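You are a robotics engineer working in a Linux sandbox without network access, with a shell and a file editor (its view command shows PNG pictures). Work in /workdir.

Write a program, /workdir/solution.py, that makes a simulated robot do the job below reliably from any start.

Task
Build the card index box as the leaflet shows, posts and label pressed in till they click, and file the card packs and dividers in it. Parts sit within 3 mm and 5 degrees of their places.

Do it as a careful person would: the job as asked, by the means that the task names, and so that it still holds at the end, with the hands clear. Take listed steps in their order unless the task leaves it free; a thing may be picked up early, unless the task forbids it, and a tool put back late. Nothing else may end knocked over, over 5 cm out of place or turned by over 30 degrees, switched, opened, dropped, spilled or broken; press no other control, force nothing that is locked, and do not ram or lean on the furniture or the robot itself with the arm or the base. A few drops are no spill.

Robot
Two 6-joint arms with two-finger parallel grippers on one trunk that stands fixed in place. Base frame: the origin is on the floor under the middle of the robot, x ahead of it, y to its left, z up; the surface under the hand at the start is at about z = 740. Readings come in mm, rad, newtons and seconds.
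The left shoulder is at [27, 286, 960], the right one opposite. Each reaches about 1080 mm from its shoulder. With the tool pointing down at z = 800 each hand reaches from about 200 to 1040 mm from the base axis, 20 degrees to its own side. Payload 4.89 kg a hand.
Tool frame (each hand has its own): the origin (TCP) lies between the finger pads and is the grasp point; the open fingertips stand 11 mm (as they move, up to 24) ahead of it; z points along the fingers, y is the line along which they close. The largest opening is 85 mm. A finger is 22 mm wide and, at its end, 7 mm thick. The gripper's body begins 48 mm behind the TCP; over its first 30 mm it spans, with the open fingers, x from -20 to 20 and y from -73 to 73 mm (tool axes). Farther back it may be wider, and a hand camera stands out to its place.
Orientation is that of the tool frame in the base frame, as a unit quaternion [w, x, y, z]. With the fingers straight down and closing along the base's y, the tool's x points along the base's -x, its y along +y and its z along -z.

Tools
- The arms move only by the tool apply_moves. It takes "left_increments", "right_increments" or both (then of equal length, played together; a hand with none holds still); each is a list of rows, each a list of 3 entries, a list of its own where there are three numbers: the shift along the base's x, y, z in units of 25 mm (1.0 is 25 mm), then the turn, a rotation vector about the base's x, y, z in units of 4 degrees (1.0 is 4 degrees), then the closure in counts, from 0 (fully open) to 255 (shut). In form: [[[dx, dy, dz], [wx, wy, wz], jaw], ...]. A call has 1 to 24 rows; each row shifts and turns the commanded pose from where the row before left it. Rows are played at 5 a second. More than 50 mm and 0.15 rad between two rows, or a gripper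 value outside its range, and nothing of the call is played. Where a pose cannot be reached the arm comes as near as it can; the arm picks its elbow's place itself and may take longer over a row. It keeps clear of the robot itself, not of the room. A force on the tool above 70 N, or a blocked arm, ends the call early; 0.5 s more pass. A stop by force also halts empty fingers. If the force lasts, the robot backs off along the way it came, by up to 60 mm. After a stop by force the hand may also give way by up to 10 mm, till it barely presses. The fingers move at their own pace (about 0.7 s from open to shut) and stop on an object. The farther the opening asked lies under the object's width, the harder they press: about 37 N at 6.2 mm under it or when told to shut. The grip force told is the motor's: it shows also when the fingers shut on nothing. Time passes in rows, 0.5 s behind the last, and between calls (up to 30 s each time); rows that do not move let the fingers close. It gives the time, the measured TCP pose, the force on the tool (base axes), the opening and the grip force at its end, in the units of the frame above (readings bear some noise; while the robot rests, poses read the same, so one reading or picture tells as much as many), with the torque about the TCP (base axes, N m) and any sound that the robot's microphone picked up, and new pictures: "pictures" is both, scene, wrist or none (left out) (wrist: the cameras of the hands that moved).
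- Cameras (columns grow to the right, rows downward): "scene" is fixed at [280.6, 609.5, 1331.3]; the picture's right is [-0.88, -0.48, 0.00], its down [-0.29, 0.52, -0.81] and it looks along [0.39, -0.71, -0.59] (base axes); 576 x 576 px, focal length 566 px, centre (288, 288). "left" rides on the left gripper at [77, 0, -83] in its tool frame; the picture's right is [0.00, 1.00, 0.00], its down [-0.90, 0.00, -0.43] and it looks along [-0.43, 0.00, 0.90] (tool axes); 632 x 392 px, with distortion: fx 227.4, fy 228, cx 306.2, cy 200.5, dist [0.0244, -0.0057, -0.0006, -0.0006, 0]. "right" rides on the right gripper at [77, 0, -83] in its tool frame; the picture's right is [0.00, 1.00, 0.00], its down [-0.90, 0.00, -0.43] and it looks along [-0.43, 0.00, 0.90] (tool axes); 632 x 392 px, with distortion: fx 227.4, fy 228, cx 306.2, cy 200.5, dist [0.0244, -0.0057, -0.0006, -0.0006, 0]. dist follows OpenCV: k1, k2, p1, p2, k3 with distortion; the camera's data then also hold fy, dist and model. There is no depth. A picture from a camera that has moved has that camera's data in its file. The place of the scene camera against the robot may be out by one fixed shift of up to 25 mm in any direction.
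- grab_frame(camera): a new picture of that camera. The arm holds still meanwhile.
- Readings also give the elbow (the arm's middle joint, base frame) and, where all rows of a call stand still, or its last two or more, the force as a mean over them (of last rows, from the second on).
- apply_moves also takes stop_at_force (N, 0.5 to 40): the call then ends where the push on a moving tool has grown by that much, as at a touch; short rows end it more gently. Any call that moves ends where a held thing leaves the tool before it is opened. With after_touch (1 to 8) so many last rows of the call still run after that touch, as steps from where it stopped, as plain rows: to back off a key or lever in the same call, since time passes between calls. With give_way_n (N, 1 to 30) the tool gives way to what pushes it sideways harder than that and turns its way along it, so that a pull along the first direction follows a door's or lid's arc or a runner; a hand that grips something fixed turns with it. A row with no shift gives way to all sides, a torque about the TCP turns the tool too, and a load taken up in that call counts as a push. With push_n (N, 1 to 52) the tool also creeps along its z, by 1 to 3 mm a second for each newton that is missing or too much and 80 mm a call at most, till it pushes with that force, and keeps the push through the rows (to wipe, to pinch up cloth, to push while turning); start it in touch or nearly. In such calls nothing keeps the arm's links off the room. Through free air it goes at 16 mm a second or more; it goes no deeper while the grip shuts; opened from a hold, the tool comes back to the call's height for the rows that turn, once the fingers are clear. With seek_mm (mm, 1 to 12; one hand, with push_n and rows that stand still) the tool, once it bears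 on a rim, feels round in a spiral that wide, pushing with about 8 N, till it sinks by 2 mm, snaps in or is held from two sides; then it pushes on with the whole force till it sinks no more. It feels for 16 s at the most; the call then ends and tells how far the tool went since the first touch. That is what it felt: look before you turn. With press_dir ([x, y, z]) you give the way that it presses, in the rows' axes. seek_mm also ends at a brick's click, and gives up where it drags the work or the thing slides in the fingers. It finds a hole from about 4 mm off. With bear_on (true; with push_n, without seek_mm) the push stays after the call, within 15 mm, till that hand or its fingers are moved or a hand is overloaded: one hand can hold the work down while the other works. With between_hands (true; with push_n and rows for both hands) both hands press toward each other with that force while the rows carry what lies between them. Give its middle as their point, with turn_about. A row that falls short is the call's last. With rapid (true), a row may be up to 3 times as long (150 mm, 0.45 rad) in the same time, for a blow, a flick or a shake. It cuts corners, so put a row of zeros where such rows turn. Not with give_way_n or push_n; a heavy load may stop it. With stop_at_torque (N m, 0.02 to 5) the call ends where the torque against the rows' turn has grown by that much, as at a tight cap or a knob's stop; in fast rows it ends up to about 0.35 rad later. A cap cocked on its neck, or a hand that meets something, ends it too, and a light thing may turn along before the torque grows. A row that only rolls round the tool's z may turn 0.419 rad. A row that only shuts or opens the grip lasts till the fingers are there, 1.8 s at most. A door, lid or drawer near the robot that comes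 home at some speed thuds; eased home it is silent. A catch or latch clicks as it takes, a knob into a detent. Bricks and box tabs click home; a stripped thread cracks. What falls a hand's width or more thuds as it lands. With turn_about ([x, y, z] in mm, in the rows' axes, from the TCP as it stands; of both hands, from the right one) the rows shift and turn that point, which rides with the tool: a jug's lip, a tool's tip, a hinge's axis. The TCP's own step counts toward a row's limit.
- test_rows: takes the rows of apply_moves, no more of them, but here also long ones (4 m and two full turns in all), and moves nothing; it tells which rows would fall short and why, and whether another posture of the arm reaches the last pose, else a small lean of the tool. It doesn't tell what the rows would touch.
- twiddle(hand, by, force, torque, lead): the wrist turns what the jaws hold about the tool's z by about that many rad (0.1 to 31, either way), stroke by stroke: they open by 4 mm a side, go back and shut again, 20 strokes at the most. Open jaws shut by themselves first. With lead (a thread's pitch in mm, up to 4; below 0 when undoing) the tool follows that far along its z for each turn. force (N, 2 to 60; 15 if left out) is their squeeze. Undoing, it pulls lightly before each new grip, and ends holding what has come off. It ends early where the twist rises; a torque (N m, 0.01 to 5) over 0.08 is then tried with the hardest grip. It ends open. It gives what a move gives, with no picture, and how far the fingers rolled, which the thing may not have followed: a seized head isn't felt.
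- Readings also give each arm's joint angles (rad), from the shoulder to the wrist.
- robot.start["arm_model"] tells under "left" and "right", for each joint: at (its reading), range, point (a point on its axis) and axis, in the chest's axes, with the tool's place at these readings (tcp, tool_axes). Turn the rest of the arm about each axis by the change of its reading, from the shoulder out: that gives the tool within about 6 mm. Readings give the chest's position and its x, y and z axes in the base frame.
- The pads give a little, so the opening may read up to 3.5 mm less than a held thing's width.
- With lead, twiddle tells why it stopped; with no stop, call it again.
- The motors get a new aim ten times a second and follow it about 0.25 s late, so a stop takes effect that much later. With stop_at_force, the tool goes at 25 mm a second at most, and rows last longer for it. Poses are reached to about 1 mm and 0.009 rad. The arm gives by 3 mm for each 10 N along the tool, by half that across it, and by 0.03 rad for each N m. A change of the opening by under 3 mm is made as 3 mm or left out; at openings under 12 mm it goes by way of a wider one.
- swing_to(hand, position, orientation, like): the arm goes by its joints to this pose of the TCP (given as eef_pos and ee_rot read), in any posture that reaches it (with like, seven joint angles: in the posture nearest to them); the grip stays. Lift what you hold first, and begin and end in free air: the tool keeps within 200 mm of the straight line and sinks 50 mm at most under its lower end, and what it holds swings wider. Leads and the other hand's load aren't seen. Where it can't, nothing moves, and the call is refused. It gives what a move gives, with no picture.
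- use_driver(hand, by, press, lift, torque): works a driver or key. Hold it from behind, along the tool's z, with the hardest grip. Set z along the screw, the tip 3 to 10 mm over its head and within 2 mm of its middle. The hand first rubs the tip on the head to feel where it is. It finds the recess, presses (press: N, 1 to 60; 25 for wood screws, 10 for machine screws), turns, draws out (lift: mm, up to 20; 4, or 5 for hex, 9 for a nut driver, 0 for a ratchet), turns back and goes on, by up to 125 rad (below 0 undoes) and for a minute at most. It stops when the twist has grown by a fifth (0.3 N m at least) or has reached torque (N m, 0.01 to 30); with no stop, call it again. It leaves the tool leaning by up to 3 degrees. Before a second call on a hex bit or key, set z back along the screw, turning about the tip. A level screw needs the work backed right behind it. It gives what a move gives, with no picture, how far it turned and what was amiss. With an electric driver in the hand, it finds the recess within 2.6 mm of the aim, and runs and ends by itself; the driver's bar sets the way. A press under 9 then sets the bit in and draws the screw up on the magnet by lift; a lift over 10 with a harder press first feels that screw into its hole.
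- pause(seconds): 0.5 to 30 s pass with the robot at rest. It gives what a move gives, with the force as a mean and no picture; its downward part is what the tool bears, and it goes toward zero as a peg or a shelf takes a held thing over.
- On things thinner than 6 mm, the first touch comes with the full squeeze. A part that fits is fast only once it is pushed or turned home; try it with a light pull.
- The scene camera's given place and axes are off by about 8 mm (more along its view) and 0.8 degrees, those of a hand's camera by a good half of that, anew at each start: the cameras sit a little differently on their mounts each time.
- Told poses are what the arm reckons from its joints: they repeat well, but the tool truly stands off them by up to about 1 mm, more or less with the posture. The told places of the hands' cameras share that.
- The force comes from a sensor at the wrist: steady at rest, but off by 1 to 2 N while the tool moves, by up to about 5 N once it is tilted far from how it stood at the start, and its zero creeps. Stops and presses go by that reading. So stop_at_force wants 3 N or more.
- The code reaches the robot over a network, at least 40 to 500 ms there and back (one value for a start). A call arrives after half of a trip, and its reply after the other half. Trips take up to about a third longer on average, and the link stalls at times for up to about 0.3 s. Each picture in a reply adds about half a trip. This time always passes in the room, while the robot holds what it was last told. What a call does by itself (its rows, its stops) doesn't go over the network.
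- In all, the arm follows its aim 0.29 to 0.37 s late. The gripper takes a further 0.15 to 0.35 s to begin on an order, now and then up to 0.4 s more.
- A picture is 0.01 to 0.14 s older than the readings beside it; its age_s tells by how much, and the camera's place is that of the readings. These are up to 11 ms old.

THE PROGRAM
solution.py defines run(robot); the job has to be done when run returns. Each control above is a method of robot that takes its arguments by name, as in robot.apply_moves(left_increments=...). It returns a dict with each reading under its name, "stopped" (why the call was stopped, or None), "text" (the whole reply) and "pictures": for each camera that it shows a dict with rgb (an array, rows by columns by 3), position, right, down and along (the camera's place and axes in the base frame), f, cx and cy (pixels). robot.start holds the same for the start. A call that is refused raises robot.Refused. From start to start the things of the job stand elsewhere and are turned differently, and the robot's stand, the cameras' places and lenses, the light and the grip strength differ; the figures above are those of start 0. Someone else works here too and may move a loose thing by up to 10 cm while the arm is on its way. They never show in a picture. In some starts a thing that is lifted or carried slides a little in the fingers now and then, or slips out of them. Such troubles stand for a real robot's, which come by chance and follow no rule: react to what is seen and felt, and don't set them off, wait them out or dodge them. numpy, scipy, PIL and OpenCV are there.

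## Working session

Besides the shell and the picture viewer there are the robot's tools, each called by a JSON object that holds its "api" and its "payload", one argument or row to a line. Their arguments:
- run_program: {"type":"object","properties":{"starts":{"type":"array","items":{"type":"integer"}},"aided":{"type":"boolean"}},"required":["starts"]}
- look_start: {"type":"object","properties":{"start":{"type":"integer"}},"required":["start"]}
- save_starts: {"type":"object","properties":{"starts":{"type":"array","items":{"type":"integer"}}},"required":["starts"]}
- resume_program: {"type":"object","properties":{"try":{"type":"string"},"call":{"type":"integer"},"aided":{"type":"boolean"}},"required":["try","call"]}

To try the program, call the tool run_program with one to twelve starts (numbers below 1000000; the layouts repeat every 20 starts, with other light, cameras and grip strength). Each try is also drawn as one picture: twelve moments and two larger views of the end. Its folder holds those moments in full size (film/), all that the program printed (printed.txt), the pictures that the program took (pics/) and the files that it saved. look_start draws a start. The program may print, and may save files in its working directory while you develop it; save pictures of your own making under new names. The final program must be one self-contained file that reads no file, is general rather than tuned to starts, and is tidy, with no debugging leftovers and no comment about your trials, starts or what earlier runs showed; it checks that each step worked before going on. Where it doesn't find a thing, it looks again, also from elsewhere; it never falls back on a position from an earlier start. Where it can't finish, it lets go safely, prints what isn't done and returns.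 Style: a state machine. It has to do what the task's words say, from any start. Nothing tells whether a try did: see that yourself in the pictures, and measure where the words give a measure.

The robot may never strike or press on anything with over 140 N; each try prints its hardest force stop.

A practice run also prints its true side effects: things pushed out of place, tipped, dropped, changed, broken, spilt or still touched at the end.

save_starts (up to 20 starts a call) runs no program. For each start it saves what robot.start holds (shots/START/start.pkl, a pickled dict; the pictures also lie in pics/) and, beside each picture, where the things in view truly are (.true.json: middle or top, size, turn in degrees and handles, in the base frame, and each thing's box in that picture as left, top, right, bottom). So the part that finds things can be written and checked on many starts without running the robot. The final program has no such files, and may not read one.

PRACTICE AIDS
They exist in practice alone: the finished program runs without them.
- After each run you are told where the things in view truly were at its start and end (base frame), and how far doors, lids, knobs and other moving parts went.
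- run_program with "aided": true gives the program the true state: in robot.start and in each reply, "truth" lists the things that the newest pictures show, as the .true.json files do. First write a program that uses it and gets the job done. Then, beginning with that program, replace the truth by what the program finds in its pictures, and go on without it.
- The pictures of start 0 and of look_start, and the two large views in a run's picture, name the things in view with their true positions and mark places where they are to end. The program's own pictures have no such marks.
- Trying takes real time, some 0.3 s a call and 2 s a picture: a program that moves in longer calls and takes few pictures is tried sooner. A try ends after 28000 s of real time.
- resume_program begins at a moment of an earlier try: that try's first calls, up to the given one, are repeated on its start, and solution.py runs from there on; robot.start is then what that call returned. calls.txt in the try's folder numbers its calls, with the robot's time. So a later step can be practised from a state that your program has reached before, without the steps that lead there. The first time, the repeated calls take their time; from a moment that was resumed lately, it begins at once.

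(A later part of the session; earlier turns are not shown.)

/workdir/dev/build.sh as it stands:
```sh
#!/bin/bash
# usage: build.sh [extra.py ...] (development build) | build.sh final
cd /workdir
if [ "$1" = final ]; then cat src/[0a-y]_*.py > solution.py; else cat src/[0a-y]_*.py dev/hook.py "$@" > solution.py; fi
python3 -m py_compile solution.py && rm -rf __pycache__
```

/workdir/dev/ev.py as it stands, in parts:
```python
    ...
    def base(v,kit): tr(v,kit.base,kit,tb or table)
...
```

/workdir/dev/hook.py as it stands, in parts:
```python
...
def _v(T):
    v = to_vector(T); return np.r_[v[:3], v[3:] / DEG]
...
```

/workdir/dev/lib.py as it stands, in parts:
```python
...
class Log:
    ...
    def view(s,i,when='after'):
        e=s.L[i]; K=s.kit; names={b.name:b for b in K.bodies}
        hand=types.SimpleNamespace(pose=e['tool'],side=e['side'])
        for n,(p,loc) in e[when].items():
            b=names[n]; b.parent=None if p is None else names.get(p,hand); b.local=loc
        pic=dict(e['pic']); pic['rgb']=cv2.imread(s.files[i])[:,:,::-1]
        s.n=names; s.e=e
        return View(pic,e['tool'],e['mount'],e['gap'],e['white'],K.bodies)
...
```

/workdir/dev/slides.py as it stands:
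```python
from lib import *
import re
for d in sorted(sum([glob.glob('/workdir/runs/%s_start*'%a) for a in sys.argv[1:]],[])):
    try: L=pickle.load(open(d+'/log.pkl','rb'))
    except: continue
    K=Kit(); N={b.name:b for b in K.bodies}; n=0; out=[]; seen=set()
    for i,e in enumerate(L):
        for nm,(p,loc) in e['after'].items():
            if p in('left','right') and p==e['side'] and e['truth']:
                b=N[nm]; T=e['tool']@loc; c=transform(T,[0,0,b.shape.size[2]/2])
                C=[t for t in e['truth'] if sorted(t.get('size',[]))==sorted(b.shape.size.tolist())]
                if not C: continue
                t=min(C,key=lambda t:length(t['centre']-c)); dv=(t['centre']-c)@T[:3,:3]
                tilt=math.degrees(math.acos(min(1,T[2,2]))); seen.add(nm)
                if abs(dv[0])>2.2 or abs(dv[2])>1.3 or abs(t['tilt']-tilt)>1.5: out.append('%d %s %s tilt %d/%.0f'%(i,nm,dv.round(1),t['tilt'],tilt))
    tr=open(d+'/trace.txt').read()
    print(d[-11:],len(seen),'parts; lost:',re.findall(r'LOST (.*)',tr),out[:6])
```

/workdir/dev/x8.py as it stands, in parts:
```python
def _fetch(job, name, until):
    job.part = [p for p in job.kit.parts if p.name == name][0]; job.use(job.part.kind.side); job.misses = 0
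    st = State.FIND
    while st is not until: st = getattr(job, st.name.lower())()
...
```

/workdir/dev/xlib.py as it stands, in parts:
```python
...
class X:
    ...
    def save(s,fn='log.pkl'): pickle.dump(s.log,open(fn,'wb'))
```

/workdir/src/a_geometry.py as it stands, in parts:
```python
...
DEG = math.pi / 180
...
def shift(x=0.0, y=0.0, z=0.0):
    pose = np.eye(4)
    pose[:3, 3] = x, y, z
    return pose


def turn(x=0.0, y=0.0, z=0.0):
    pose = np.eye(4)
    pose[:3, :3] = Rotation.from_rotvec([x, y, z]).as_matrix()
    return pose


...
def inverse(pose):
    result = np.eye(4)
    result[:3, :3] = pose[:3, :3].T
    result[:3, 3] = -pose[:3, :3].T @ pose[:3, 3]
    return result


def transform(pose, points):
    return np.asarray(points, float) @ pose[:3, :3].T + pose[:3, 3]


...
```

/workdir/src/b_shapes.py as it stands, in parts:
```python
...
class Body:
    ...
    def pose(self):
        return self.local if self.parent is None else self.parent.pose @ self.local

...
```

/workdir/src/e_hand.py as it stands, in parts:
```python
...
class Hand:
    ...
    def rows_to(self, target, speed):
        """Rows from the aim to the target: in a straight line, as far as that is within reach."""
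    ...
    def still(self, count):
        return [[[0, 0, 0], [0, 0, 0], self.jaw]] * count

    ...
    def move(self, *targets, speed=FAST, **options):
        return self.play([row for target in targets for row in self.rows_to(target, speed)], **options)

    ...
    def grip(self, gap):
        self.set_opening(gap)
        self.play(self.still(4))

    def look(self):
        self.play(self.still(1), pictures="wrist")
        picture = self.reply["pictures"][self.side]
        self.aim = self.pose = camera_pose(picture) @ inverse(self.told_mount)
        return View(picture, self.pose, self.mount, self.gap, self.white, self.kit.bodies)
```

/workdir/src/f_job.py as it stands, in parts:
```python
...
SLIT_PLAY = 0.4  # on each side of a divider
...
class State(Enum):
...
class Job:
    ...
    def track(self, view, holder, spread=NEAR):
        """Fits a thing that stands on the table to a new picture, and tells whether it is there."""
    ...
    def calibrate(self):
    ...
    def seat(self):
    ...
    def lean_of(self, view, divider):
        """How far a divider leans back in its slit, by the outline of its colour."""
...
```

```bash
cd /workdir; cat > dev/t8.py <<'E'
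from lib import *
import re
for run in sys.argv[1:]:
    g=Log(run); v=g.view(20); seat=g.n['base'].pose@g.n['green divider'].seat
    out=[]; on=False; res=open(g.run+'/printed.txt').read().split('\n'); k=0; n=0
    for l in open(g.run+'/trace.txt'):
        if l.startswith('RELEASE'): on=True
        if not on: continue
        m=re.match(r'\s+#(\d+) t(\d+) l (\d+)\s+\[(.*?)\] e \[(.*?)\]',l)
        if m:
            p=transform(inverse(seat),np.array(m[4].split(),float)); out.append('%s:%.1f,%.1f,%.1f'%(m[3],p[0]-42,p[1],p[2]-108))
        if 'lean green' in l:
            n+=1
            if n%3==1: print(res[k][:28].ljust(28),res[k].split('later')[1][-7:],' '.join(out[-8:-1])); k+=1
            out=[]
E
python3 dev/t8.py 021_start11 021_start19
```

```text
gap 6.1 0.7(3.5: 1.00/1) ope 1.00/1) 4:0.8,0.6,-0.4 1:0.8,0.6,-0.4 4:0.8,0.6,-0.4 7:-0.1,-10.1,-2.1 2:-0.2,-10.0,-0.4 9:-0.2,3.2,-2.3 2:-0.4,3.1,-0.5
gap 6.1 0.3(3.6: 3.75/3) ope 6.50/6) 7:-0.6,-10.4,-2.1 2:-0.1,-9.7,-0.5 9:-0.7,2.2,-2.7 2:-0.2,3.3,0.4 1:0.8,2.9,0.6 1:-0.6,2.4,-0.6 1:-0.2,3.3,-0.3
gap 6.1 1.1(4.2: 4.00/4) ope 6.50/6) 7:-0.5,-10.4,-2.3 2:-0.2,-9.4,-0.0 1:-0.2,-9.4,-0.2 1:-0.5,-10.4,-0.3 1:1.0,-10.1,0.9 10:-0.8,4.3,-2.0 2:0.3,3.9,-0.3
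gap 4.1 0.7(3.1: 2.75/2) ope 6.25/6) 1:0.3,-9.5,-0.0 1:-0.6,-9.0,0.1 8:-1.2,2.6,-2.5 2:-0.2,2.0,-0.3 1:0.2,2.8,0.6 1:-0.5,1.9,-0.6 1:0.4,3.1,0.4
gap 4.1 0.3(1.7: 1.00/1) ope 1.00/1) 4:-1.0,-0.0,-1.8 6:-1.4,-8.9,-1.8 2:-0.5,-9.4,-0.6 1:0.1,-8.2,0.4 1:-0.3,-9.0,-0.4 8:-1.3,2.0,-1.7 2:-0.7,1.6,-0.1
gap 4.1 1.1(2.4: 2.25/2) ope 6.00/6) 1:-0.1,-9.3,0.8 1:0.2,-8.2,-0.2 9:-2.2,3.3,-2.5 3:-0.0,2.5,0.6 1:-0.0,2.5,-0.5 1:0.1,3.7,0.2 1:-0.0,2.5,0.3
gap 4.4 0.7(2.5: 1.25/1) ope 1.25/1) 7:-2.4,-8.8,-1.5 2:0.2,-9.6,-0.9 1:0.1,-8.6,0.1 1:-0.0,-9.7,-0.0 1:0.3,-8.3,-0.0 8:-1.9,2.3,-2.3 2:0.6,2.5,-0.2
gap 4.8 0.3(2.5: 0.75/1) ope 1.00/1) 7:-1.9,-9.0,-2.0 2:-0.0,-9.8,-0.2 1:0.1,-8.9,-0.1 8:-2.3,2.6,-2.5 3:-0.2,1.5,-0.6 1:0.5,2.6,0.5 1:0.5,2.5,0.5
gap 5.4 1.1(3.3: 3.25/3) ope 6.25/6) 7:-2.4,-10.0,-2.6 3:-0.5,-9.7,0.3 9:-2.2,2.8,-2.8 3:0.3,4.0,0.2 1:-0.2,3.2,-0.1 1:0.2,4.0,0.1 1:-0.2,3.4,-0.0
gap 5.4 0.7(3.4: 3.25/3) ope 6.25/6) 7:-2.0,-9.8,-2.1 2:0.2,-9.6,-0.1 9:-2.8,3.2,-1.7 3:0.1,1.8,-0.3 1:-0.6,3.4,-0.5 1:0.4,2.8,0.6 1:-0.5,3.1,-0.3
gap 4.8 0.3(2.5: 2.50/2) ope 6.25/6) 1:-3.0,-0.3,-1.5 4:-3.1,-0.3,-1.6 7:-3.1,-9.5,-1.3 3:-0.4,-9.3,-0.6 8:-2.8,2.1,-2.2 3:-0.4,2.4,-0.8 1:-0.6,2.2,0.3
gap 4.1 1.1(2.7: 2.25/2) ope 6.25/6) 6:-4.0,-9.3,-2.4 4:-0.1,-8.7,-0.2 9:-3.5,3.2,-3.1 4:-0.0,2.4,-0.0 1:-0.1,2.4,0.1 1:0.2,3.5,0.2 1:-0.0,2.5,0.2
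gap 4.4 0.7(2.9: 1.25/1) ope 1.25/1) 1:-4.0,-0.1,-2.9 4:-4.0,-0.2,-2.8 7:-3.2,-8.9,-1.8 3:0.0,-9.1,-1.1 1:-0.1,-9.1,0.1 9:-3.5,2.1,-2.0 3:0.4,2.7,-0.4
gap 4.8 0.3(2.8: 1.50/1) ope 1.50/1) 7:-3.2,-9.5,-2.4 3:-0.1,-9.4,0.6 1:0.0,-8.5,-0.3 1:-0.2,-9.6,-0.1 1:-0.2,-9.5,-0.1 8:-3.8,1.6,-2.3 3:-0.1,2.5,0.2
gap 5.1 1.1(3.3: 3.25/3) ope 6.25/6) 1:-3.6,-0.5,-1.9 4:-3.7,-0.6,-1.9 7:-4.4,-8.7,-2.0 4:0.5,-9.3,-0.5 10:-3.9,3.5,-1.9 3:0.1,4.0,-0.5 1:-0.2,3.1,-0.1
gap 4.1 0.7(2.5: 2.00/2) ope 6.00/6) 7:0.1,-8.6,-1.7 2:0.4,-9.5,-0.8 1:0.4,-8.5,0.4 1:-0.9,-8.6,-0.7 1:0.5,-9.9,0.2 8:0.5,2.1,-2.0 2:0.3,2.6,-0.3
gap 4.1 0.3(1.8: 0.50/1) ope 0.50/1) 1:0.4,0.1,-1.9 4:0.5,0.1,-2.1 6:0.2,-8.9,-2.0 2:0.5,-8.6,0.1 8:0.2,2.1,-1.8 2:0.1,1.9,-0.1
gap 4.3 1.1(3.0: 1.25/2) ope 1.75/2) 6:-0.4,-8.9,-1.4 1:0.3,-8.9,-0.5 9:-0.7,3.3,-1.4 2:0.2,3.4,-0.2 1:-0.8,2.5,-0.1 1:0.4,3.5,-0.1 1:0.4,3.5,-0.1
gap 4.9 0.7(2.3: 2.25/2) ope 6.00/6) 1:0.1,-10.0,-0.4 1:0.2,-8.9,-0.3 9:-0.7,3.3,-1.8 2:0.2,2.3,-0.1 1:0.2,3.4,-0.4 1:0.2,2.4,0.6 1:-0.6,2.4,-0.8
gap 5.7 0.3(2.4: 1.00/1) ope 1.00/1) 7:-0.5,-9.5,-2.4 2:-0.3,-9.2,-0.1 1:-0.3,-9.2,-0.1 1:0.8,-10.2,-0.2 1:-0.4,-9.2,-0.0 9:-0.9,3.5,-2.0 2:0.0,2.7,-0.0
gap 4.9 1.1(3.2: 3.00/3) ope 6.00/6) 1:-0.8,1.1,-2.0 4:-0.7,1.0,-2.1 7:-0.9,-8.5,-1.8 2:-0.2,-9.1,-0.4 9:-0.5,3.9,-2.1 2:0.1,3.2,-0.1
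gap 4.1 0.7(2.3: 2.00/2) ope 6.25/6) 1:-0.6,1.0,-1.7 4:-0.5,1.0,-1.8 6:-1.1,-8.0,-2.2 2:0.3,-8.8,-0.1 9:-0.6,3.5,-1.6 2:0.4,2.2,0.3
gap 4.1 0.3(2.2: 2.00/2) ope 6.25/6) 1:-0.8,1.2,-1.3 4:-0.7,1.2,-1.3 6:-0.7,-7.6,-1.6 2:-0.4,-8.7,0.2 9:-0.8,3.5,-1.7 2:0.3,2.1,0.2
gap 4.3 1.1(2.7: 2.25/2) ope 6.25/6) 1:0.1,-9.4,-0.6 1:0.5,-9.4,0.7 1:0.1,-8.1,-0.4 9:-0.7,4.4,-1.7 2:0.1,3.5,-1.1 1:-0.5,2.6,0.2 1:0.2,2.7,0.1
gap 4.9 0.7(3.0: 2.75/3) ope 6.00/6) 1:0.2,-9.3,0.6 1:0.2,-9.3,-0.4 10:-1.1,3.9,-2.3 2:0.2,3.1,-0.2 1:0.1,3.2,-0.2 1:0.4,2.3,-0.1 1:-0.9,3.2,-0.4
gap 5.7 0.3(2.8: 2.75/3) ope 6.00/6) 1:-1.5,1.1,-2.3 4:-1.2,1.3,-2.2 7:-1.4,-7.9,-2.4 3:-0.1,-10.0,-0.5 10:-1.2,3.8,-1.9 2:-0.4,2.9,0.1
gap 5.1 1.1(2.8: 2.50/3) ope 5.75/6) 7:-1.4,-8.0,-1.9 2:-0.0,-9.4,-0.7 1:-0.0,-9.4,0.6 1:-0.1,-9.4,-0.3 10:-1.2,5.1,-1.8 2:-0.8,3.9,-1.1 1:-0.1,3.1,0.1
gap 4.1 0.7(1.7: 1.50/2) ope 6.00/6) 1:0.3,-8.5,0.4 1:-1.2,-8.8,-0.5 10:-2.3,5.2,-2.1 3:0.1,1.8,-0.8 1:0.2,2.9,0.2 1:0.0,2.9,0.4 1:0.3,1.8,-0.2
gap 4.3 0.3(1.8: 1.75/2) ope 6.00/6) 3:-0.4,-9.5,-0.4 1:0.5,-9.1,0.6 1:-0.5,-8.2,-0.3 1:-0.6,-9.2,-0.4 10:-2.5,4.8,-1.6 3:0.1,1.9,-0.9 1:0.0,1.9,0.4
gap 4.3 1.1(2.7: 2.25/3) ope 6.00/6) 1:-2.5,2.7,-2.4 4:-2.6,2.5,-2.5 6:-2.9,-6.1,-2.1 4:-0.0,-8.9,-0.6 11:-3.1,6.6,-2.4 4:0.2,2.6,-0.2 1:0.2,2.7,-0.1
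```

```bash
cd /workdir; sed -n '1,/^def _DEV/p' dev/x7.py | head -n -1 > dev/x8.py; cat >> dev/x8.py <<'E'
def _DEV(job):
    job.calibrate()
    _fetch(job, 'green divider', State.STRAIGHTEN); hand, part = job.hand, job.part
    part.local = part.seat
    hand.grip(28)
    job.track(hand.look(), job.base)
    res = {}
    for n, (u, sp) in enumerate([(u, sp) for u in (0.5, 0.9) for sp in (0.3, 1.0, 4.0)] * 5):
        part.local = part.seat; seat = part.pose
        lever, play = 76, hand.gap / 2 - 1
        def at(side, lean): return seat @ shift(y=side * (SLIT_PLAY + play) + lever * lean * DEG) @ job.grip
        rows = hand.rows_to(at(-1, -5.6), 4) + hand.still(2) + hand.rows_to(at(1, -6.5), 8) + hand.rows_to(at(1, -2), 1.5) + hand.rows_to(at(1, u), sp)
        hand.play(rows[:-22]); hand.play(rows[-22:])
        y = (transform(inverse(seat), hand.pose[:3, 3])[1] - SLIT_PLAY - play) / lever / DEG
        hand.move(at(0, 0.5), speed=4)
        hand.play(hand.still(10))
        v = hand.look(); job.track(v, job.base)
        res.setdefault((u, sp), []).append('%.1f>%.2f' % (y, job.lean_of(v, part) / DEG))
    for k in res: print(k, ' '.join(res[k]))
    hand.move(shift(z=30) @ hand.aim)
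E
dev/build.sh dev/x8.py
```

```text
(no output)
```

{"api": "run_program", "payload": {
  "starts": [19,11],
  "aided": true
}}

```text
start 19: the program ran to its end; ended at 520 s after 191 calls; force stops 0; side effects: none; picture: runs/022_start19/film.png
truly, at the start (base frame, mm): index box base middle [732.0, -54.0, 748.0], turned -166.0 degrees; long box panel middle [630.0, 205.0, 775.0], turned -90.0 degrees; short box panel middle [672.0, 205.0, 775.0], turned -90.0 degrees; long box panel middle [714.0, 205.0, 775.0], turned -90.0 degrees; short box panel middle [756.0, 205.0, 775.0], turned -90.0 degrees; red divider middle [795.0, 205.0, 795.0], turned -90.0 degrees; blue divider middle [837.0, 205.0, 795.0], turned -90.0 degrees; green divider middle [879.0, 205.0, 795.0], turned -90.0 degrees; pink card pack middle [869.0, -265.0, 784.0], turned -90.0 degrees; blue card pack middle [813.0, -265.0, 784.0], turned -90.0 degrees; green card pack middle [757.0, -265.0, 784.0], turned -90.0 degrees; grooved corner post middle [695.0, -199.0, 780.0], turned -90.0 degrees; grooved corner post middle [695.0, -243.0, 780.0], turned -90.0 degrees; grooved corner post middle [695.0, -287.0, 780.0], turned -90.0 degrees; grooved corner post middle [695.0, -331.0, 780.0], turned -90.0 degrees; brass label holder middle [637.0, -265.0, 763.0], turned -90.0 degrees
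truly, at the end (base frame, mm): index box base middle [732.0, -54.0, 748.0], turned -166.0 degrees; long box panel middle [630.0, 205.0, 775.0], turned -90.0 degrees; short box panel middle [672.0, 205.0, 775.0], turned -90.0 degrees; long box panel middle [714.0, 205.0, 775.0], turned -90.0 degrees; short box panel middle [756.0, 205.0, 775.0], turned -90.0 degrees; red divider middle [795.0, 205.0, 795.0], turned -90.0 degrees; blue divider middle [837.0, 205.0, 795.0], turned -90.0 degrees; green divider middle [739.0, -83.0, 797.0], turned -166.0 degrees; pink card pack middle [869.0, -265.0, 784.0], turned -90.0 degrees; blue card pack middle [813.0, -265.0, 784.0], turned -90.0 degrees; green card pack middle [757.0, -265.0, 784.0], turned -90.0 degrees; grooved corner post middle [695.0, -199.0, 780.0], turned -90.0 degrees; grooved corner post middle [695.0, -243.0, 780.0], turned -90.0 degrees; grooved corner post middle [695.0, -287.0, 780.0], turned -90.0 degrees; grooved corner post middle [695.0, -331.0, 780.0], turned -90.0 degrees; brass label holder middle [637.0, -265.0, 763.0], turned -90.0 degrees
(0.5, 0.3) 1.3>6.25 0.8>0.75 0.7>0.75 0.5>-6.25 0.4>6.00
(0.5, 1.0) 0.2>6.25 0.8>6.25 0.1>6.25 0.3>6.00 0.3>6.00
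(0.5, 4.0) 0.4>-6.25 0.4>1.00 0.6>0.75 0.2>6.25 0.3>6.25
(0.9, 0.3) 1.5>6.25 0.1>6.25 1.2>6.25 1.1>1.25 1.4>6.00
(0.9, 1.0) 0.6>1.00 0.9>1.00 1.0>6.25 0.8>6.25 0.5>0.50
(0.9, 4.0) 0.8>1.00 1.0>6.25 0.8>1.00 1.0>6.25 0.7>1.00
cpu 15 s, 191 calls, 49 looks

start 11: the program ran to its end; ended at 442 s after 187 calls; force stops 0; side effects: none; picture: runs/022_start11/film.png
truly, at the start (base frame, mm): index box base middle [669.0, 14.0, 748.0], turned 178.0 degrees; long box panel middle [530.0, 255.0, 775.0], turned -90.0 degrees; short box panel middle [572.0, 255.0, 775.0], turned -90.0 degrees; long box panel middle [614.0, 255.0, 775.0], turned -90.0 degrees; short box panel middle [656.0, 255.0, 775.0], turned -90.0 degrees; red divider middle [695.0, 255.0, 795.0], turned -90.0 degrees; blue divider middle [737.0, 255.0, 795.0], turned -90.0 degrees; green divider middle [779.0, 255.0, 795.0], turned -90.0 degrees; pink card pack middle [769.0, -215.0, 784.0], turned -90.0 degrees; blue card pack middle [713.0, -215.0, 784.0], turned -90.0 degrees; green card pack middle [657.0, -215.0, 784.0], turned -90.0 degrees; grooved corner post middle [595.0, -149.0, 780.0], turned -90.0 degrees; grooved corner post middle [595.0, -193.0, 780.0], turned -90.0 degrees; grooved corner post middle [595.0, -237.0, 780.0], turned -90.0 degrees; grooved corner post middle [595.0, -281.0, 780.0], turned -90.0 degrees; brass label holder middle [537.0, -215.0, 763.0], turned -90.0 degrees
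truly, at the end (base frame, mm): index box base middle [668.0, 14.0, 748.0], turned 178.0 degrees; long box panel middle [530.0, 255.0, 775.0], turned -90.0 degrees; short box panel middle [572.0, 255.0, 775.0], turned -90.0 degrees; long box panel middle [614.0, 255.0, 775.0], turned -90.0 degrees; short box panel middle [656.0, 255.0, 775.0], turned -90.0 degrees; red divider middle [695.0, 255.0, 795.0], turned -90.0 degrees; blue divider middle [737.0, 255.0, 795.0], turned -90.0 degrees; green divider middle [667.0, -20.0, 797.0], turned 178.0 degrees; pink card pack middle [769.0, -215.0, 784.0], turned -90.0 degrees; blue card pack middle [713.0, -215.0, 784.0], turned -90.0 degrees; green card pack middle [657.0, -215.0, 784.0], turned -90.0 degrees; grooved corner post middle [595.0, -149.0, 780.0], turned -90.0 degrees; grooved corner post middle [595.0, -193.0, 780.0], turned -90.0 degrees; grooved corner post middle [595.0, -237.0, 780.0], turned -90.0 degrees; grooved corner post middle [595.0, -281.0, 780.0], turned -90.0 degrees; brass label holder middle [537.0, -215.0, 763.0], turned -90.0 degrees
(0.5, 0.3) 1.5>6.25 0.7>1.00 -0.1>6.25 0.3>0.50 1.0>6.25
(0.5, 1.0) 0.3>0.50 0.1>6.25 0.7>1.25 0.7>0.75 -0.3>-6.50
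(0.5, 4.0) 0.1>0.75 0.7>1.00 0.3>0.50 0.3>6.25 0.2>1.00
(0.9, 0.3) 0.5>6.25 0.8>1.00 1.1>1.50 0.6>6.00 1.1>1.25
(0.9, 1.0) 0.8>6.25 1.0>6.00 1.6>6.25 0.2>0.50 0.7>6.25
(0.9, 4.0) 0.7>6.25 0.8>6.00 0.6>6.00 0.8>1.75 0.8>6.25
cpu 15 s, 187 calls, 49 looks
```

```bash
cd /workdir; sed -n '1,/^def _DEV/p' dev/x7.py | head -n -1 > dev/x8.py; cat >> dev/x8.py <<'E'
def _DEV(job):
    job.calibrate()
    _fetch(job, 'green divider', State.STRAIGHTEN); hand, part = job.hand, job.part
    part.local = part.seat
    hand.grip(28)
    job.track(hand.look(), job.base)
    rng = np.random.default_rng(int(job.base.pose[0, 3])); res = []
    H = job.grip[2, 3]
    for n in range(70):
        part.local = part.seat; seat = part.pose
        foot, top, down, pre, x = rng.choice([0.4, 1.0, 2.0]), rng.choice([0.8, 1.3, 1.8]), rng.choice([0.3, -0.5, -1.2]), rng.choice([0, 1]), rng.choice([-1.2, 0, 0, 1.2])
        def at(foot, top, z, x=0): return seat @ shift(x, foot, z) @ turn(x=-(top - foot) / H) @ job.grip
        hand.move(at(0, 0, 0)); z0 = transform(inverse(seat), hand.pose[:3, 3])[2] - H
        hand.grip(0)
        way = [at(0.9, -3, z0 + 1.5, x), at(foot, top, z0 + 1.5, x)] if pre else []
        hand.move(*way, at(foot, top, z0 + down, x), speed=1.2)
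        hand.play(hand.still(3))
        r = _v(inverse(seat) @ hand.pose @ inverse(job.grip)); t = transform(inverse(seat), hand.pose[:3, 3])[1]
        F = hand.force @ seat[:3, :3]
        hand.grip(28)
        hand.play(hand.still(10))
        F0 = hand.force @ seat[:3, :3]
        v = hand.look(); job.track(v, job.base)
        lean = job.lean_of(v, part) / DEG
        res.append([foot, top, down, pre, x, t, r[1], r[5], *(F - F0), lean])
    np.save('res.npy', np.array(res))
    hand.move(shift(z=30) @ hand.aim)
E
dev/build.sh dev/x8.py
```

```text
(no output)
```

{"api": "run_program", "payload": {
  "starts": [1,2],
  "aided": true
}}

```text
start 1: the program ran to its end; ended at 1239 s after 548 calls; force stops 0; side effects: none; picture: runs/023_start1/film.png
truly, at the start (base frame, mm): index box base middle [643.0, -7.0, 748.0], turned 93.0 degrees; long box panel middle [530.0, 255.0, 775.0], turned -90.0 degrees; short box panel middle [572.0, 255.0, 775.0], turned -90.0 degrees; long box panel middle [614.0, 255.0, 775.0], turned -90.0 degrees; short box panel middle [656.0, 255.0, 775.0], turned -90.0 degrees; red divider middle [695.0, 255.0, 795.0], turned -90.0 degrees; blue divider middle [737.0, 255.0, 795.0], turned -90.0 degrees; green divider middle [779.0, 255.0, 795.0], turned -90.0 degrees; pink card pack middle [769.0, -215.0, 784.0], turned -90.0 degrees; blue card pack middle [713.0, -215.0, 784.0], turned -90.0 degrees; green card pack middle [657.0, -215.0, 784.0], turned -90.0 degrees; grooved corner post middle [595.0, -149.0, 780.0], turned -90.0 degrees; grooved corner post middle [595.0, -193.0, 780.0], turned -90.0 degrees; grooved corner post middle [595.0, -237.0, 780.0], turned -90.0 degrees; grooved corner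 post middle [595.0, -281.0, 780.0], turned -90.0 degrees; brass label holder middle [537.0, -215.0, 763.0], turned -90.0 degrees
truly, at the end (base frame, mm): index box base middle [582.0, -18.0, 748.0], turned 103.0 degrees; long box panel middle [530.0, 255.0, 775.0], turned -90.0 degrees; short box panel middle [572.0, 255.0, 775.0], turned -90.0 degrees; long box panel middle [614.0, 255.0, 775.0], turned -90.0 degrees; short box panel middle [656.0, 255.0, 775.0], turned -90.0 degrees; red divider middle [695.0, 255.0, 795.0], turned -90.0 degrees; blue divider middle [737.0, 255.0, 795.0], turned -90.0 degrees; green divider middle [558.0, -24.0, 797.0], turned 103.0 degrees; pink card pack middle [769.0, -215.0, 784.0], turned -90.0 degrees; blue card pack middle [713.0, -215.0, 784.0], turned -90.0 degrees; green card pack middle [657.0, -215.0, 784.0], turned -90.0 degrees; grooved corner post middle [595.0, -149.0, 780.0], turned -90.0 degrees; grooved corner post middle [595.0, -193.0, 780.0], turned -90.0 degrees; grooved corner post middle [595.0, -237.0, 780.0], turned -90.0 degrees; grooved corner post middle [595.0, -281.0, 780.0], turned -90.0 degrees; brass label holder middle [537.0, -215.0, 763.0], turned -90.0 degrees
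cpu 29 s, 548 calls, 89 looks

start 2: the program ran to its end; ended at 1202 s after 552 calls; force stops 0; side effects: none; picture: runs/023_start2/film.png
truly, at the start (base frame, mm): index box base middle [621.0, -85.0, 748.0], turned 64.0 degrees; long box panel middle [480.0, 155.0, 775.0], turned -90.0 degrees; short box panel middle [522.0, 155.0, 775.0], turned -90.0 degrees; long box panel middle [564.0, 155.0, 775.0], turned -90.0 degrees; short box panel middle [606.0, 155.0, 775.0], turned -90.0 degrees; red divider middle [645.0, 155.0, 795.0], turned -90.0 degrees; blue divider middle [687.0, 155.0, 795.0], turned -90.0 degrees; green divider middle [729.0, 155.0, 795.0], turned -90.0 degrees; pink card pack middle [719.0, -315.0, 784.0], turned -90.0 degrees; blue card pack middle [663.0, -315.0, 784.0], turned -90.0 degrees; green card pack middle [607.0, -315.0, 784.0], turned -90.0 degrees; grooved corner post middle [545.0, -249.0, 780.0], turned -90.0 degrees; grooved corner post middle [545.0, -293.0, 780.0], turned -90.0 degrees; grooved corner post middle [545.0, -337.0, 780.0], turned -90.0 degrees; grooved corner post middle [545.0, -381.0, 780.0], turned -90.0 degrees; brass label holder middle [487.0, -315.0, 763.0], turned -90.0 degrees
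truly, at the end (base frame, mm): index box base middle [547.0, -48.0, 748.0], turned 68.0 degrees; long box panel middle [480.0, 155.0, 775.0], turned -90.0 degrees; short box panel middle [522.0, 155.0, 775.0], turned -90.0 degrees; long box panel middle [564.0, 155.0, 775.0], turned -90.0 degrees; short box panel middle [606.0, 155.0, 775.0], turned -90.0 degrees; red divider middle [645.0, 155.0, 795.0], turned -90.0 degrees; blue divider middle [687.0, 155.0, 795.0], turned -90.0 degrees; green divider middle [515.0, -36.0, 797.0], turned 68.0 degrees; pink card pack middle [719.0, -315.0, 784.0], turned -90.0 degrees; blue card pack middle [663.0, -315.0, 784.0], turned -90.0 degrees; green card pack middle [607.0, -315.0, 784.0], turned -90.0 degrees; grooved corner post middle [545.0, -249.0, 780.0], turned -90.0 degrees; grooved corner post middle [545.0, -293.0, 780.0], turned -90.0 degrees; grooved corner post middle [545.0, -337.0, 780.0], turned -90.0 degrees; grooved corner post middle [545.0, -381.0, 780.0], turned -90.0 degrees; brass label holder middle [487.0, -315.0, 763.0], turned -90.0 degrees
cpu 30 s, 552 calls, 89 looks
```

```bash
cd /workdir; cat > dev/t9.py <<'E'
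import numpy as np,glob,sys
np.set_printoptions(precision=2,suppress=True,linewidth=200)
R=[np.load(f) for f in sorted(glob.glob('runs/%s_start*/res.npy'%sys.argv[1]))]
for r in R: print(np.mean((r[:,-1]>-1)&(r[:,-1]<3)), r[:,-1])
R=np.vstack(R); ok=(R[:,-1]>-1)&(R[:,-1]<3)
for j,n in enumerate(sys.argv[2].split(',')):
    u=np.unique(R[:,j])
    if len(u)<7: print(n,['%g: %d/%d'%(a,ok[R[:,j]==a].sum(),(R[:,j]==a).sum()) for a in u])
    else:
        o=np.argsort(R[:,j]); print(n,['%.1f..%.1f: %d/%d'%(R[c[0],j],R[c[-1],j],ok[c].sum(),len(c)) for c in np.array_split(o,6)])
E
python3 dev/t9.py 023 foot,top,down,pre,x,t,rfoot,yaw,Fx,Fy,Fz; grep -h "fit base" runs/023_start1/trace.txt | tail -72 | awk '{print $6,$7,$8,$9}' | tr '\n' ';' | cut -c1-1500
```

```text
0.14285714285714285 [ 0.5   0.5   0.5   0.5   6.25  6.25  1.5   6.25  0.75  6.25  1.   -6.25 -6.25 -6.25 -6.25 -6.25 -6.25 -6.25 -6.25  0.5  -6.25  6.25 -6.25 -6.25 -6.25  6.25 -6.25  6.25  6.25 -6.25 -6.25  6.    6.25
 -6.25  6.25  6.25 -6.25 -6.25  6.25 -6.25 -6.25 -6.25 -6.25  1.75 -6.25 -6.25 -6.25  6.25  6.25 -6.25 -6.25 -6.25 -6.25 -6.25  6.25  6.    6.25 -6.25  6.25  6.25 -6.25  6.25 -6.25 -6.25 -6.25 -6.25
  0.5  -6.25 -6.25 -6.25]
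0.2571428571428571 [-6.25  6.    6.25  6.    6.   -6.25  0.5   0.5   1.    0.5   0.75  0.5  -6.25  1.25  6.    6.    6.25 -6.25  0.5  -6.25  0.75  0.75  0.5   6.25 -0.5  -6.25  6.   -6.25  6.    6.   -6.25  0.75 -0.5
 -6.25  6.   -6.25  6.    1.   -6.25 -6.25 -6.25  6.25 -6.25 -6.25 -6.25  6.    6.   -6.25 -6.25 -6.25  6.25 -6.25 -0.25  6.25 -6.25  6.   -6.25 -6.25  0.75  0.75  6.    6.25 -6.25 -6.25  6.25 -6.25
 -6.25 -6.25 -6.25  6.  ]
foot ['0.4: 8/38', '1: 11/56', '2: 9/46']
top ['0.8: 3/52', '1.3: 11/36', '1.8: 14/52']
down ['-1.2: 10/47', '-0.5: 11/46', '0.3: 7/47']
pre ['0: 14/66', '1: 14/74']
x ['-1.2: 8/37', '0: 13/67', '1.2: 7/36']
t ['0.2..1.2: 1/24', '1.2..1.6: 3/24', '1.6..1.9: 6/23', '2.0..2.3: 5/23', '2.3..2.6: 4/23', '2.6..3.7: 9/23']
rfoot ['-0.0..1.3: 1/24', '1.3..1.6: 5/24', '1.6..1.8: 8/23', '1.9..2.1: 6/23', '2.2..2.6: 7/23', '2.6..3.9: 1/23']
yaw ['-0.3..-0.1: 7/24', '-0.1..-0.1: 4/24', '-0.1..-0.0: 5/23', '-0.0..0.0: 4/23', '0.0..0.1: 4/23', '0.1..0.4: 4/23']
Fx ['-3.3..-0.7: 10/24', '-0.7..1.3: 8/24', '1.4..2.3: 5/23', '2.3..3.8: 1/23', '3.9..5.4: 2/23', '5.4..10.6: 2/23']
Fy ['-3.1..-0.9: 9/24', '-0.9..-0.4: 7/24', '-0.4..0.1: 4/23', '0.1..0.6: 2/23', '0.6..1.5: 4/23', '1.5..2.7: 2/23']
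Fz ['-0.2..11.4: 13/24', '11.4..27.4: 5/24', '27.7..30.8: 3/23', '30.9..34.3: 1/23', '34.5..36.4: 4/23', '36.6..40.0: 2/23']
[ 0.07 0.07 0.03;[ 0.18 -0.19 0.05;[ 0.32 0.13 0.06;[-0.38 0.06 0.04 -0.;[ 0.05 0.02 0.04;[-0.58 0.42 0.03 -0.;[-0.18 -0.13 0.04 -0.;[-0.66 -0.01 0.04 -0.;[-1.16 0.58 0.02 -0.;[ 0.08 -0.12 0.04;[-0.24 0.38 0.04 -0.;[ 0.21 -0.05 0.02;[-0.14 -0.09 0.05 -0.;[ 0.06 1.26 0.04;[-0.2 0.13 0.05 -0.;[ 0.17 -0.02 0.03;[ 0.2 0.97 0.02;[-0.35 -0.1 0.04 -0.;[ 0.08 0.09 0.03;[ 0.07 -0.17 0.04;[ 0.06 0.83 0.03;[ 0.04 0.92 0.04;[ 0.15 0.49 0.04;[-0.21 0.23 0.05 -0.;[-0.19 0.15 0.04 -0.;[ 0.07 1.21 0.03;[-0.01 2.46 0.04 -0.;[-0.37 1.28 0.06 -0.;[ 0.04 0.15 0.04;[ 0.09 0.43 0.04;[-0.03 0.59 0.05 -0.;[ 0.17 -0.02 0.03;[-0.1 1.11 0.04 -0.;[-0.26 0.77 0.02 -0.;[ 0.02 0.55 0.04;[ 0.03 0.84 0.05;[ 0.32 1.35 0.03;[-0.16 1.1 0.05 -0.;[ 0.05 1.03 0.04;[-0.14 1.04 0.05 -0.;[ 0.03 1.99 0.02;[ 0.01 2.27 0.04;[ 0.18 1.92 0.04;[ 0.19 1.95 0.05;[ 0.04 2.99 0.05;[-0.19 1.44 0.04 -0.;[ 0.1 0.33 0.02;[ 0.2 1.47 0.04;[ 0.02 1.94 0.05;[-0.13 0.97 0.05 -0.;[ 0.05 0.76 0.04;[ 0.07 0.56 0.05;[-0.11 0.92 0.04 -0.;[ 0.02 1.45 0.01;[ 0.2 0.98 0.03;[-0.03 2.16 0.02 -0.;[-0.07 1.46 0.04 -0.;[ 0.05 0.04 0.04;[ 0.14 1.79 0.05;[-0.03 0.59 0.02 -0.;[-0.04 1.13 0.03 -0.;[ 0. 0.29 0.05;[-0.07 0.51 0.05 -0.;[ 0.01 0.56 0.04;[ 0.02 0.54 0.04;[ 0.12 1.72 0.03;[ 0.11 1.91 0.01;[-0.08 1.63 0.05 -0.;[-0.2 1.3 0.02 -0.;[ 0.39 1.02 0.03;[ 0.04 2.18 0.04;[ 0.09 1.89 0.03;
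```

```bash
cd /workdir; grep -n "look 2[2-9]\|look 3[0-1]" runs/023_start1/trace.txt | head -3; awk '/look 22/{f=1} /look 27/{f=0} f' runs/023_start1/trace.txt | grep -v "fit base\|lean" | sed 's/ T \[[^]]*\]//; s/  */ /g' | cut -c1-140
```

```text
198:    look 22
208:    look 23
218:    look 24
 look 22
 #86 t192 l 1 [610.4 32.2 856. ] e [-1.06 -0.17 0.04] F [ 0.5 -0.4 -0.5] gap 28.1 0.1 
 #87 t194 l 4 [610.4 32.1 856. ] e [-1.06 -0.27 0.04] F [ 0.6 0. -0.5] gap 1.9 33.4 
 #88 t195 l 2 [610.5 32.7 856. ] e [-0.09 -0.82 0.51] F [ 1.8 -0.2 -0.6] gap 1.9 33.3 
 #89 t197 l 3 [610.4 32.7 856. ] e [-0.19 -0.82 0.51] F [ 1.5 0. -0.6] gap 1.9 33.9 
 #90 t199 l 4 [610. 32.7 855.3] e [-0.59 -0.82 -0.19] F [ 0.4 -0.1 -0.3] gap 28.1 0.0 
 #91 t202 l 10 [610. 32.7 855.3] e [-0.59 -0.82 -0.19] F [ 0.4 -0.2 -0.3] gap 28.1 0.1 
 #92 t203 l 1 [610. 32.7 855.3] e [-0.59 -0.82 -0.19] F [ 0.2 -0.3 -0.5] gap 28.1 0.0 
 look 23
 #93 t205 l 1 [610.6 31.8 856.4] e [-0.99 -0.38 0.43] F [ 0.1 -0.2 -0.4] gap 28.1 0.1 
 #94 t207 l 4 [610.6 31.9 856.2] e [-0.99 -0.28 0.23] F [ 0.4 0. -0.3] gap 1.9 34.0 
 #95 t210 l 11 [610.9 30.5 856.1] e [ 0.04 -0.44 0.9 ] F [0.5 1.1 2. ] gap 1.9 33.6 
 #96 t212 l 3 [610.9 30.5 856.1] e [ 0.04 -0.44 0.9 ] F [0.6 0.3 1.7] gap 1.9 33.5 
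 #97 t214 l 4 [610.9 30.4 855.1] e [ 0.04 -0.54 -0.1 ] F [0.3 0.6 0. ] gap 28.1 0.0 
 #98 t217 l 10 [610.9 30.4 855.1] e [ 0.04 -0.54 -0.1 ] F [0.5 0.2 0. ] gap 28.1 0.0 
 #99 t218 l 1 [610.9 30.4 855.1] e [ 0.04 -0.54 -0.1 ] F [0.4 0.2 0.1] gap 28.1 0.0 
 look 24
 #100 t220 l 1 [610.4 31.3 856.2] e [-1.11 -0.13 0.23] F [ 0.5 0. -0.1] gap 28.1 0.0 
 #101 t222 l 4 [610.5 31.3 856.2] e [-1.01 -0.13 0.23] F [ 1.2 0.1 -0.1] gap 1.9 33.4 
 #102 t225 l 10 [609.3 29.8 856. ] e [-0.99 -0.35 0.3 ] F [0.8 0.4 1.3] gap 1.9 34.0 
 #103 t226 l 3 [609.3 29.8 856. ] e [-0.99 -0.35 0.3 ] F [0.4 1.8 2.8] gap 1.9 33.6 
 #104 t229 l 4 [609.1 29.7 855.6] e [-1.19 -0.45 -0.1 ] F [ 0.6 -0.1 -0.2] gap 28.1 0.1 
 #105 t232 l 10 [609.1 29.7 855.6] e [-1.19 -0.45 -0.1 ] F [ 0.6 0. -0.3] gap 28.1 0.0 
 #106 t233 l 1 [609.1 29.7 855.6] e [-1.19 -0.45 -0.1 ] F [ 0.5 0.2 -0.2] gap 28.1 0.1 
 look 25
 #107 t234 l 1 [610.2 29.2 855.8] e [-0.64 -0.89 -0.15] F [0.2 0.5 0.1] gap 28.1 0.0 
 #108 t237 l 4 [610.5 29.4 855.9] e [-0.34 -0.69 -0.05] F [0.1 0.2 0. ] gap 1.9 33.4 
 #109 t240 l 10 [609. 29.4 855.8] e [-0.05 -0.57 1.21] F [0.4 0.1 3.2] gap 1.9 33.3 
 #110 t241 l 3 [609. 29.4 855.7] e [-0.05 -0.57 1.11] F [1. 0.3 3.2] gap 1.9 34.1 
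 #111 t244 l 4 [609. 29.3 855.8] e [-0.05 -0.67 1.21] F [ 0.4 0.1 -0.1] gap 28.1 0.0 
 #112 t247 l 10 [609. 29.3 855.8] e [-0.05 -0.67 1.21] F [ 0.5 0.1 -0.1] gap 28.1 0.2 
 #113 t248 l 1 [609. 29.3 855.8] e [-0.05 -0.67 1.21] F [ 0.5 0. -0.1] gap 28.1 0.1 
 look 26
 #114 t249 l 1 [609.9 30. 854. ] e [-1.03 -0.16 -1.97] F [0.6 0.3 0. ] gap 28.1 0.0 
 #115 t252 l 4 [610. 30. 854.1] e [-0.93 -0.16 -1.87] F [1.2 0.4 0. ] gap 1.9 33.1 
 #116 t255 l 10 [609. 29.9 854.2] e [-0.63 -0.17 1.4 ] F [1. 3.9 7. ] gap 1.9 33.4 
 #117 t256 l 3 [609. 29.8 854.1] e [-0.63 -0.27 1.3 ] F [1. 4.2 7.1] gap 1.9 33.4 
 #118 t259 l 4 [608.8 29.8 854.1] e [-0.83 -0.27 1.3 ] F [ 0.2 0.5 -0.2] gap 28.1 0.0 
 #119 t262 l 10 [608.8 29.8 854.1] e [-0.83 -0.27 1.3 ] F [ 0.4 0.4 -0.3] gap 28.1 0.0 
 #120 t263 l 1 [608.8 29.8 854.1] e [-0.83 -0.27 1.3 ] F [ 0. 0.4 -0.2] gap 28.1 0.0 
```

```bash
cd /workdir; grep -h -B3 "^LOST" runs/01[5-8]_*/trace.txt | cut -c1-330 | grep -v "^--"; grep -h -o "^stopped.*\|^heard.*" runs/01[5-8]_*/texts.txt | sed 's/[0-9.]\+/N/g' | cut -c1-200 | sort | uniq -c | sort -rn | head -20; python3 dev/slides.py 015 016 018 2>&1 | cut -c1-420
```

```text
   #244 t486 l 9 {'stop_at_force': 8} [582.9 258.1 811. ] e [0.05 0.59 0.04] F [-0.6  1.3 -0.6] T [-0.19 -0.07  0.  ] gap 20.0 0.1  
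   #245 t489 l 4  [582.9 258.2 810.9] e [ 0.05  0.69 -0.06] F [-0.7  1.2 -0.7] T [-0.19 -0.14  0.02] gap 2.9 27.0  
   #246 t490 l 4  [582.9 258.1 831. ] e [0.05 0.59 0.04] F [ 0.1  0.7 -0.4] T [-0.13  0.02 -0.01] gap 0.0 15.8  
LOST left panel
   #343 t692 r 9 {'stop_at_force': 8} [ 711.8 -214.9  835. ] e [-1.01 -0.54  0.24] F [ 0.8 -0.2 -0.3] T [ 0.03  0.11 -0.01] gap 36.3 0.0  
   #344 t694 r 4  [ 711.8 -214.9  835. ] e [-1.01 -0.54  0.24] F [ 0.6 -0.3  0.1] T [-0.05  0.12 -0.02] gap 22.0 32.2  
   #345 t696 r 4  [ 711.7 -214.9  854.7] e [-1.11 -0.54 -0.06] F [ 0.7 -0.8 -0.9] T [ 0.11  0.09 -0.02] gap 0.0 22.3 stopped in row 4 (right hand): the held thing left the tool; {'stopped in row 4 (right hand)': 'the held thing left the tool; the commanded pose is now the measured one'}
LOST blue pack
   #437 t908 l 4  [751.6 256.8 873.8] e [ 0.45  0.31 -0.13] F [ 0.2  1.  -1.1] T [-0.16  0.04 -0.01] gap 2.0 25.0  
CARRY blue divider
   #438 t910 l 12  [690.9 138.5 975.2] e [ 73.26 142.19   0.63] F [0.5 1.5 0. ] T [-0.23  0.09 -0.01] gap 0.0 25.6 stopped in row 7 (left hand): the held thing left the tool;  {'heard': 'thud', 'stopped in row 7 (left hand)': 'the held thing left the tool; the commanded pose is now the measured one'}
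LOST blue divider
   #442 t918 l 9 {'stop_at_force': 8} [751.7 256.  853.9] e [-0.07 -0.24 -0.02] F [ 0.6  0.6 -0.4] T [-0.1   0.11  0.01] gap 27.9 0.0  
   #443 t920 l 4  [751.7 256.  853.9] e [-0.07 -0.24 -0.02] F [ 0.4  0.9 -0.4] T [-0.14  0.08  0.01] gap 0.0 26.2  
   #444 t922 l 4  [752.  256.  874.1] e [ 0.23 -0.24  0.18] F [ 1.   1.3 -1.1] T [-0.19  0.16  0.  ] gap 0.0 25.6  
LOST blue divider
   #448 t929 l 9 {'stop_at_force': 8} [751.  256.2 853.6] e [ 0.44  0.23 -0.34] F [ 0.5  1.5 -1.1] T [-0.22  0.09  0.01] gap 27.9 0.0  
   #449 t931 l 4  [751.  256.2 853.6] e [ 0.44  0.23 -0.34] F [ 0.7  1.3 -0.8] T [-0.19  0.12  0.01] gap 0.0 25.6  
   #450 t932 l 4  [750.7 256.  873.8] e [ 0.14  0.03 -0.14] F [ 0.4  1.1 -1.3] T [-0.16  0.07 -0.01] gap 0.0 25.5  
LOST blue divider
   #454 t940 l 9 {'stop_at_force': 8} [753.  256.1 853.9] e [ 0.61  0.27 -0.  ] F [ 0.7  1.5 -0.4] T [-0.21  0.12 -0.01] gap 27.9 0.1  
   #455 t942 l 4  [753.  256.1 853.9] e [ 0.61  0.27 -0.  ] F [ 1.   1.1 -0.3] T [-0.15  0.16 -0.01] gap 0.0 26.1  
   #456 t943 l 4  [753.3 256.  873.7] e [ 0.91  0.17 -0.2 ] F [ 0.4  1.7 -0.3] T [-0.25  0.07 -0.01] gap 0.0 25.4  
LOST blue divider
   #36 t78 r 9 {'stop_at_force': 8} [ 706.6 -264.7  835.1] e [-0.06  0.13 -0.86] F [-0.4 -0.1  0.3] T [-0.01 -0.06  0.01] gap 36.3 0.1  
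   #37 t81 r 4  [ 706.6 -264.8  835.3] e [-0.06  0.03 -0.66] F [-0.5 -0.5  0.6] T [ 0.05 -0.06  0.01] gap 22.0 39.0  
   #38 t82 r 4  [ 706.5 -264.5  856.1] e [-0.16  0.33  0.14] F [ 0.1 -0.3 -0.3] T [ 0.02  0.02 -0.03] gap 0.0 31.5 stopped in row 4 (right hand): the held thing left the tool; {'stopped in row 4 (right hand)': 'the held thing left the tool; the commanded pose is now the measured one'}
LOST green pack
   #68 t142 l 4  [779.9 211.8 873.8] e [ 0.64  0.17 -0.15] F [-0.6 -0.1 -0.3] T [-0.01 -0.1   0.21] gap 2.0 27.6  
CARRY green divider
   #69 t143 l 18  [780.5 211.7 967.5] e [169.19 224.16  -7.05] F [-0.4  0.4 -0.5] T [-0.05 -0.06 -0.01] gap 0.0 27.8 stopped in row 3 (left hand): the held thing left the tool;  {'stopped in row 3 (left hand)': 'the held thing left the tool; the commanded pose is now the measured one'}
LOST green divider
   #75 t154 l 4  [780.5 212.2 873.6] e [ 0.36 -0.62 -0.33] F [-0.3 -0.2 -0.8] T [ 0.03 -0.05 -0.04] gap 2.0 27.7  
CARRY green divider
   #76 t156 l 18  [742.2 160.9 974.6] e [131.88 173.33   0.05] F [-0.4  0.3 -0.4] T [-0.04 -0.06 -0.02] gap 0.0 28.2 stopped in row 7 (left hand): the held thing left the tool;  {'heard': 'thud', 'stopped in row 7 (left hand)': 'the held thing left the tool; the commanded pose is now the measured one'}
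LOST green divider
    161 stopped in row N (left hand): the force on the tool changed by as much as was asked; the commanded pose now lies on the row's line, as far along as the tool got
    145 stopped in row N (right hand): the force on the tool changed by as much as was asked; the commanded pose now lies on the row's line, as far along as the tool got
     45 heard: snap
     21 stopped in row N (right hand): it sank and bears again, or is held from two sides; the commanded pose is now the measured one
      4 stopped in row N (right hand): the held thing left the tool; the commanded pose is now the measured one
      3 stopped in row N (left hand): the held thing left the tool; the commanded pose is now the measured one
      2 heard: thud
015_start10 1 parts; lost: [] ['22 post 1 [ 40.  -20.6 -44.5] tilt 0/0', '23 post 1 [ 40.  -15.7 -44.8] tilt 0/1']
015_start11 3 parts; lost: [] ['16 post 1 [ 0.1  0.7 -2.5] tilt 0/0', '17 post 1 [ 0.5  0.7 -2.4] tilt 0/0', '24 post 3 [ 0.3  0.5 -2.3] tilt 0/0', '25 post 3 [ 1.3  0.5 -2.3] tilt 0/0']
/015_start6 2 parts; lost: [] []
/015_start7 1 parts; lost: [] ['16 post 1 [  50.6   18.1 -158.4] tilt 0/0', '17 post 1 [  50.6   18.1 -158.4] tilt 0/0', '18 post 1 [  50.6   18.1 -158.4] tilt 0/0', '19 post 1 [  50.    18.9 -157.2] tilt 0/0', '20 post 1 [  50.    18.9 -157.2] tilt 0/0', '21 post 1 [  50.    18.9 -157.2] tilt 0/0']
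/015_start8 9 parts; lost: [] ['49 right panel [-0.4 -0.2 -5.1] tilt 0/1', '50 right panel [-0.1  0.3 -5.2] tilt 1/0', '51 right panel [-0.5 -0.7 -5.1] tilt 1/0', '52 right panel [-0.7 -0.2 -5.1] tilt 1/0', '53 right panel [-0.7 -0.2 -4.9] tilt 1/0', '54 right panel [-0.9 -0.9 -4.9] tilt 1/0']
/015_start9 15 parts; lost: [] []
016_start10 14 parts; lost: [] []
016_start11 11 parts; lost: [] ['32 label holder [-0.   1.4 -8.8] tilt 0/0', '37 back panel [-1.2 -0.8 -8.1] tilt 1/0']
016_start19 14 parts; lost: [] []
/016_start6 9 parts; lost: [] ['55 right panel [-4.5  0.7  3.9] tilt 14/1', '56 right panel [-4.5  0.1  3.3] tilt 15/0', '57 right panel [-4.8  0.7  3.5] tilt 14/0']
/016_start7 14 parts; lost: [] []
/016_start8 13 parts; lost: ['left panel', 'blue pack', 'blue divider', 'blue divider', 'blue divider', 'blue divider'] ['24 post 3 [ 0.4 -0.1 -1.4] tilt 0/0', '38 back panel [-1.1  1.  -3.3] tilt 0/1', '39 back panel [-0.7  1.5 -3.5] tilt 0/0', '40 back panel [-0.4  0.7 -3.6] tilt 0/1', '41 back panel [-1.4  1.6 -2.9] tilt 1/1', '45 front panel [-0.3  0.9 -5.7] tilt 0/1']
018_start10 6 parts; lost: ['green pack'] []
018_start11 2 parts; lost: ['green divider', 'green divider'] ['300 green divider [-0.7  0.1  9. ] tilt 5/5', '301 green divider [-1.  -0.2  8.5] tilt 5/5', '302 green divider [-1.1 -0.8  8.7] tilt 5/5', '303 green divider [-0.3 -0.7  9.2] tilt 5/5', '304 green divider [-0.2  0.1  9.1] tilt 5/5', '305 green divider [-0.5 -0.5  8.7] tilt 5/5']
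018_start19 5 parts; lost: [] []
/018_start7 6 parts; lost: [] ['47 red divider [-2.7  0.1  0.3] tilt 0/0']
```

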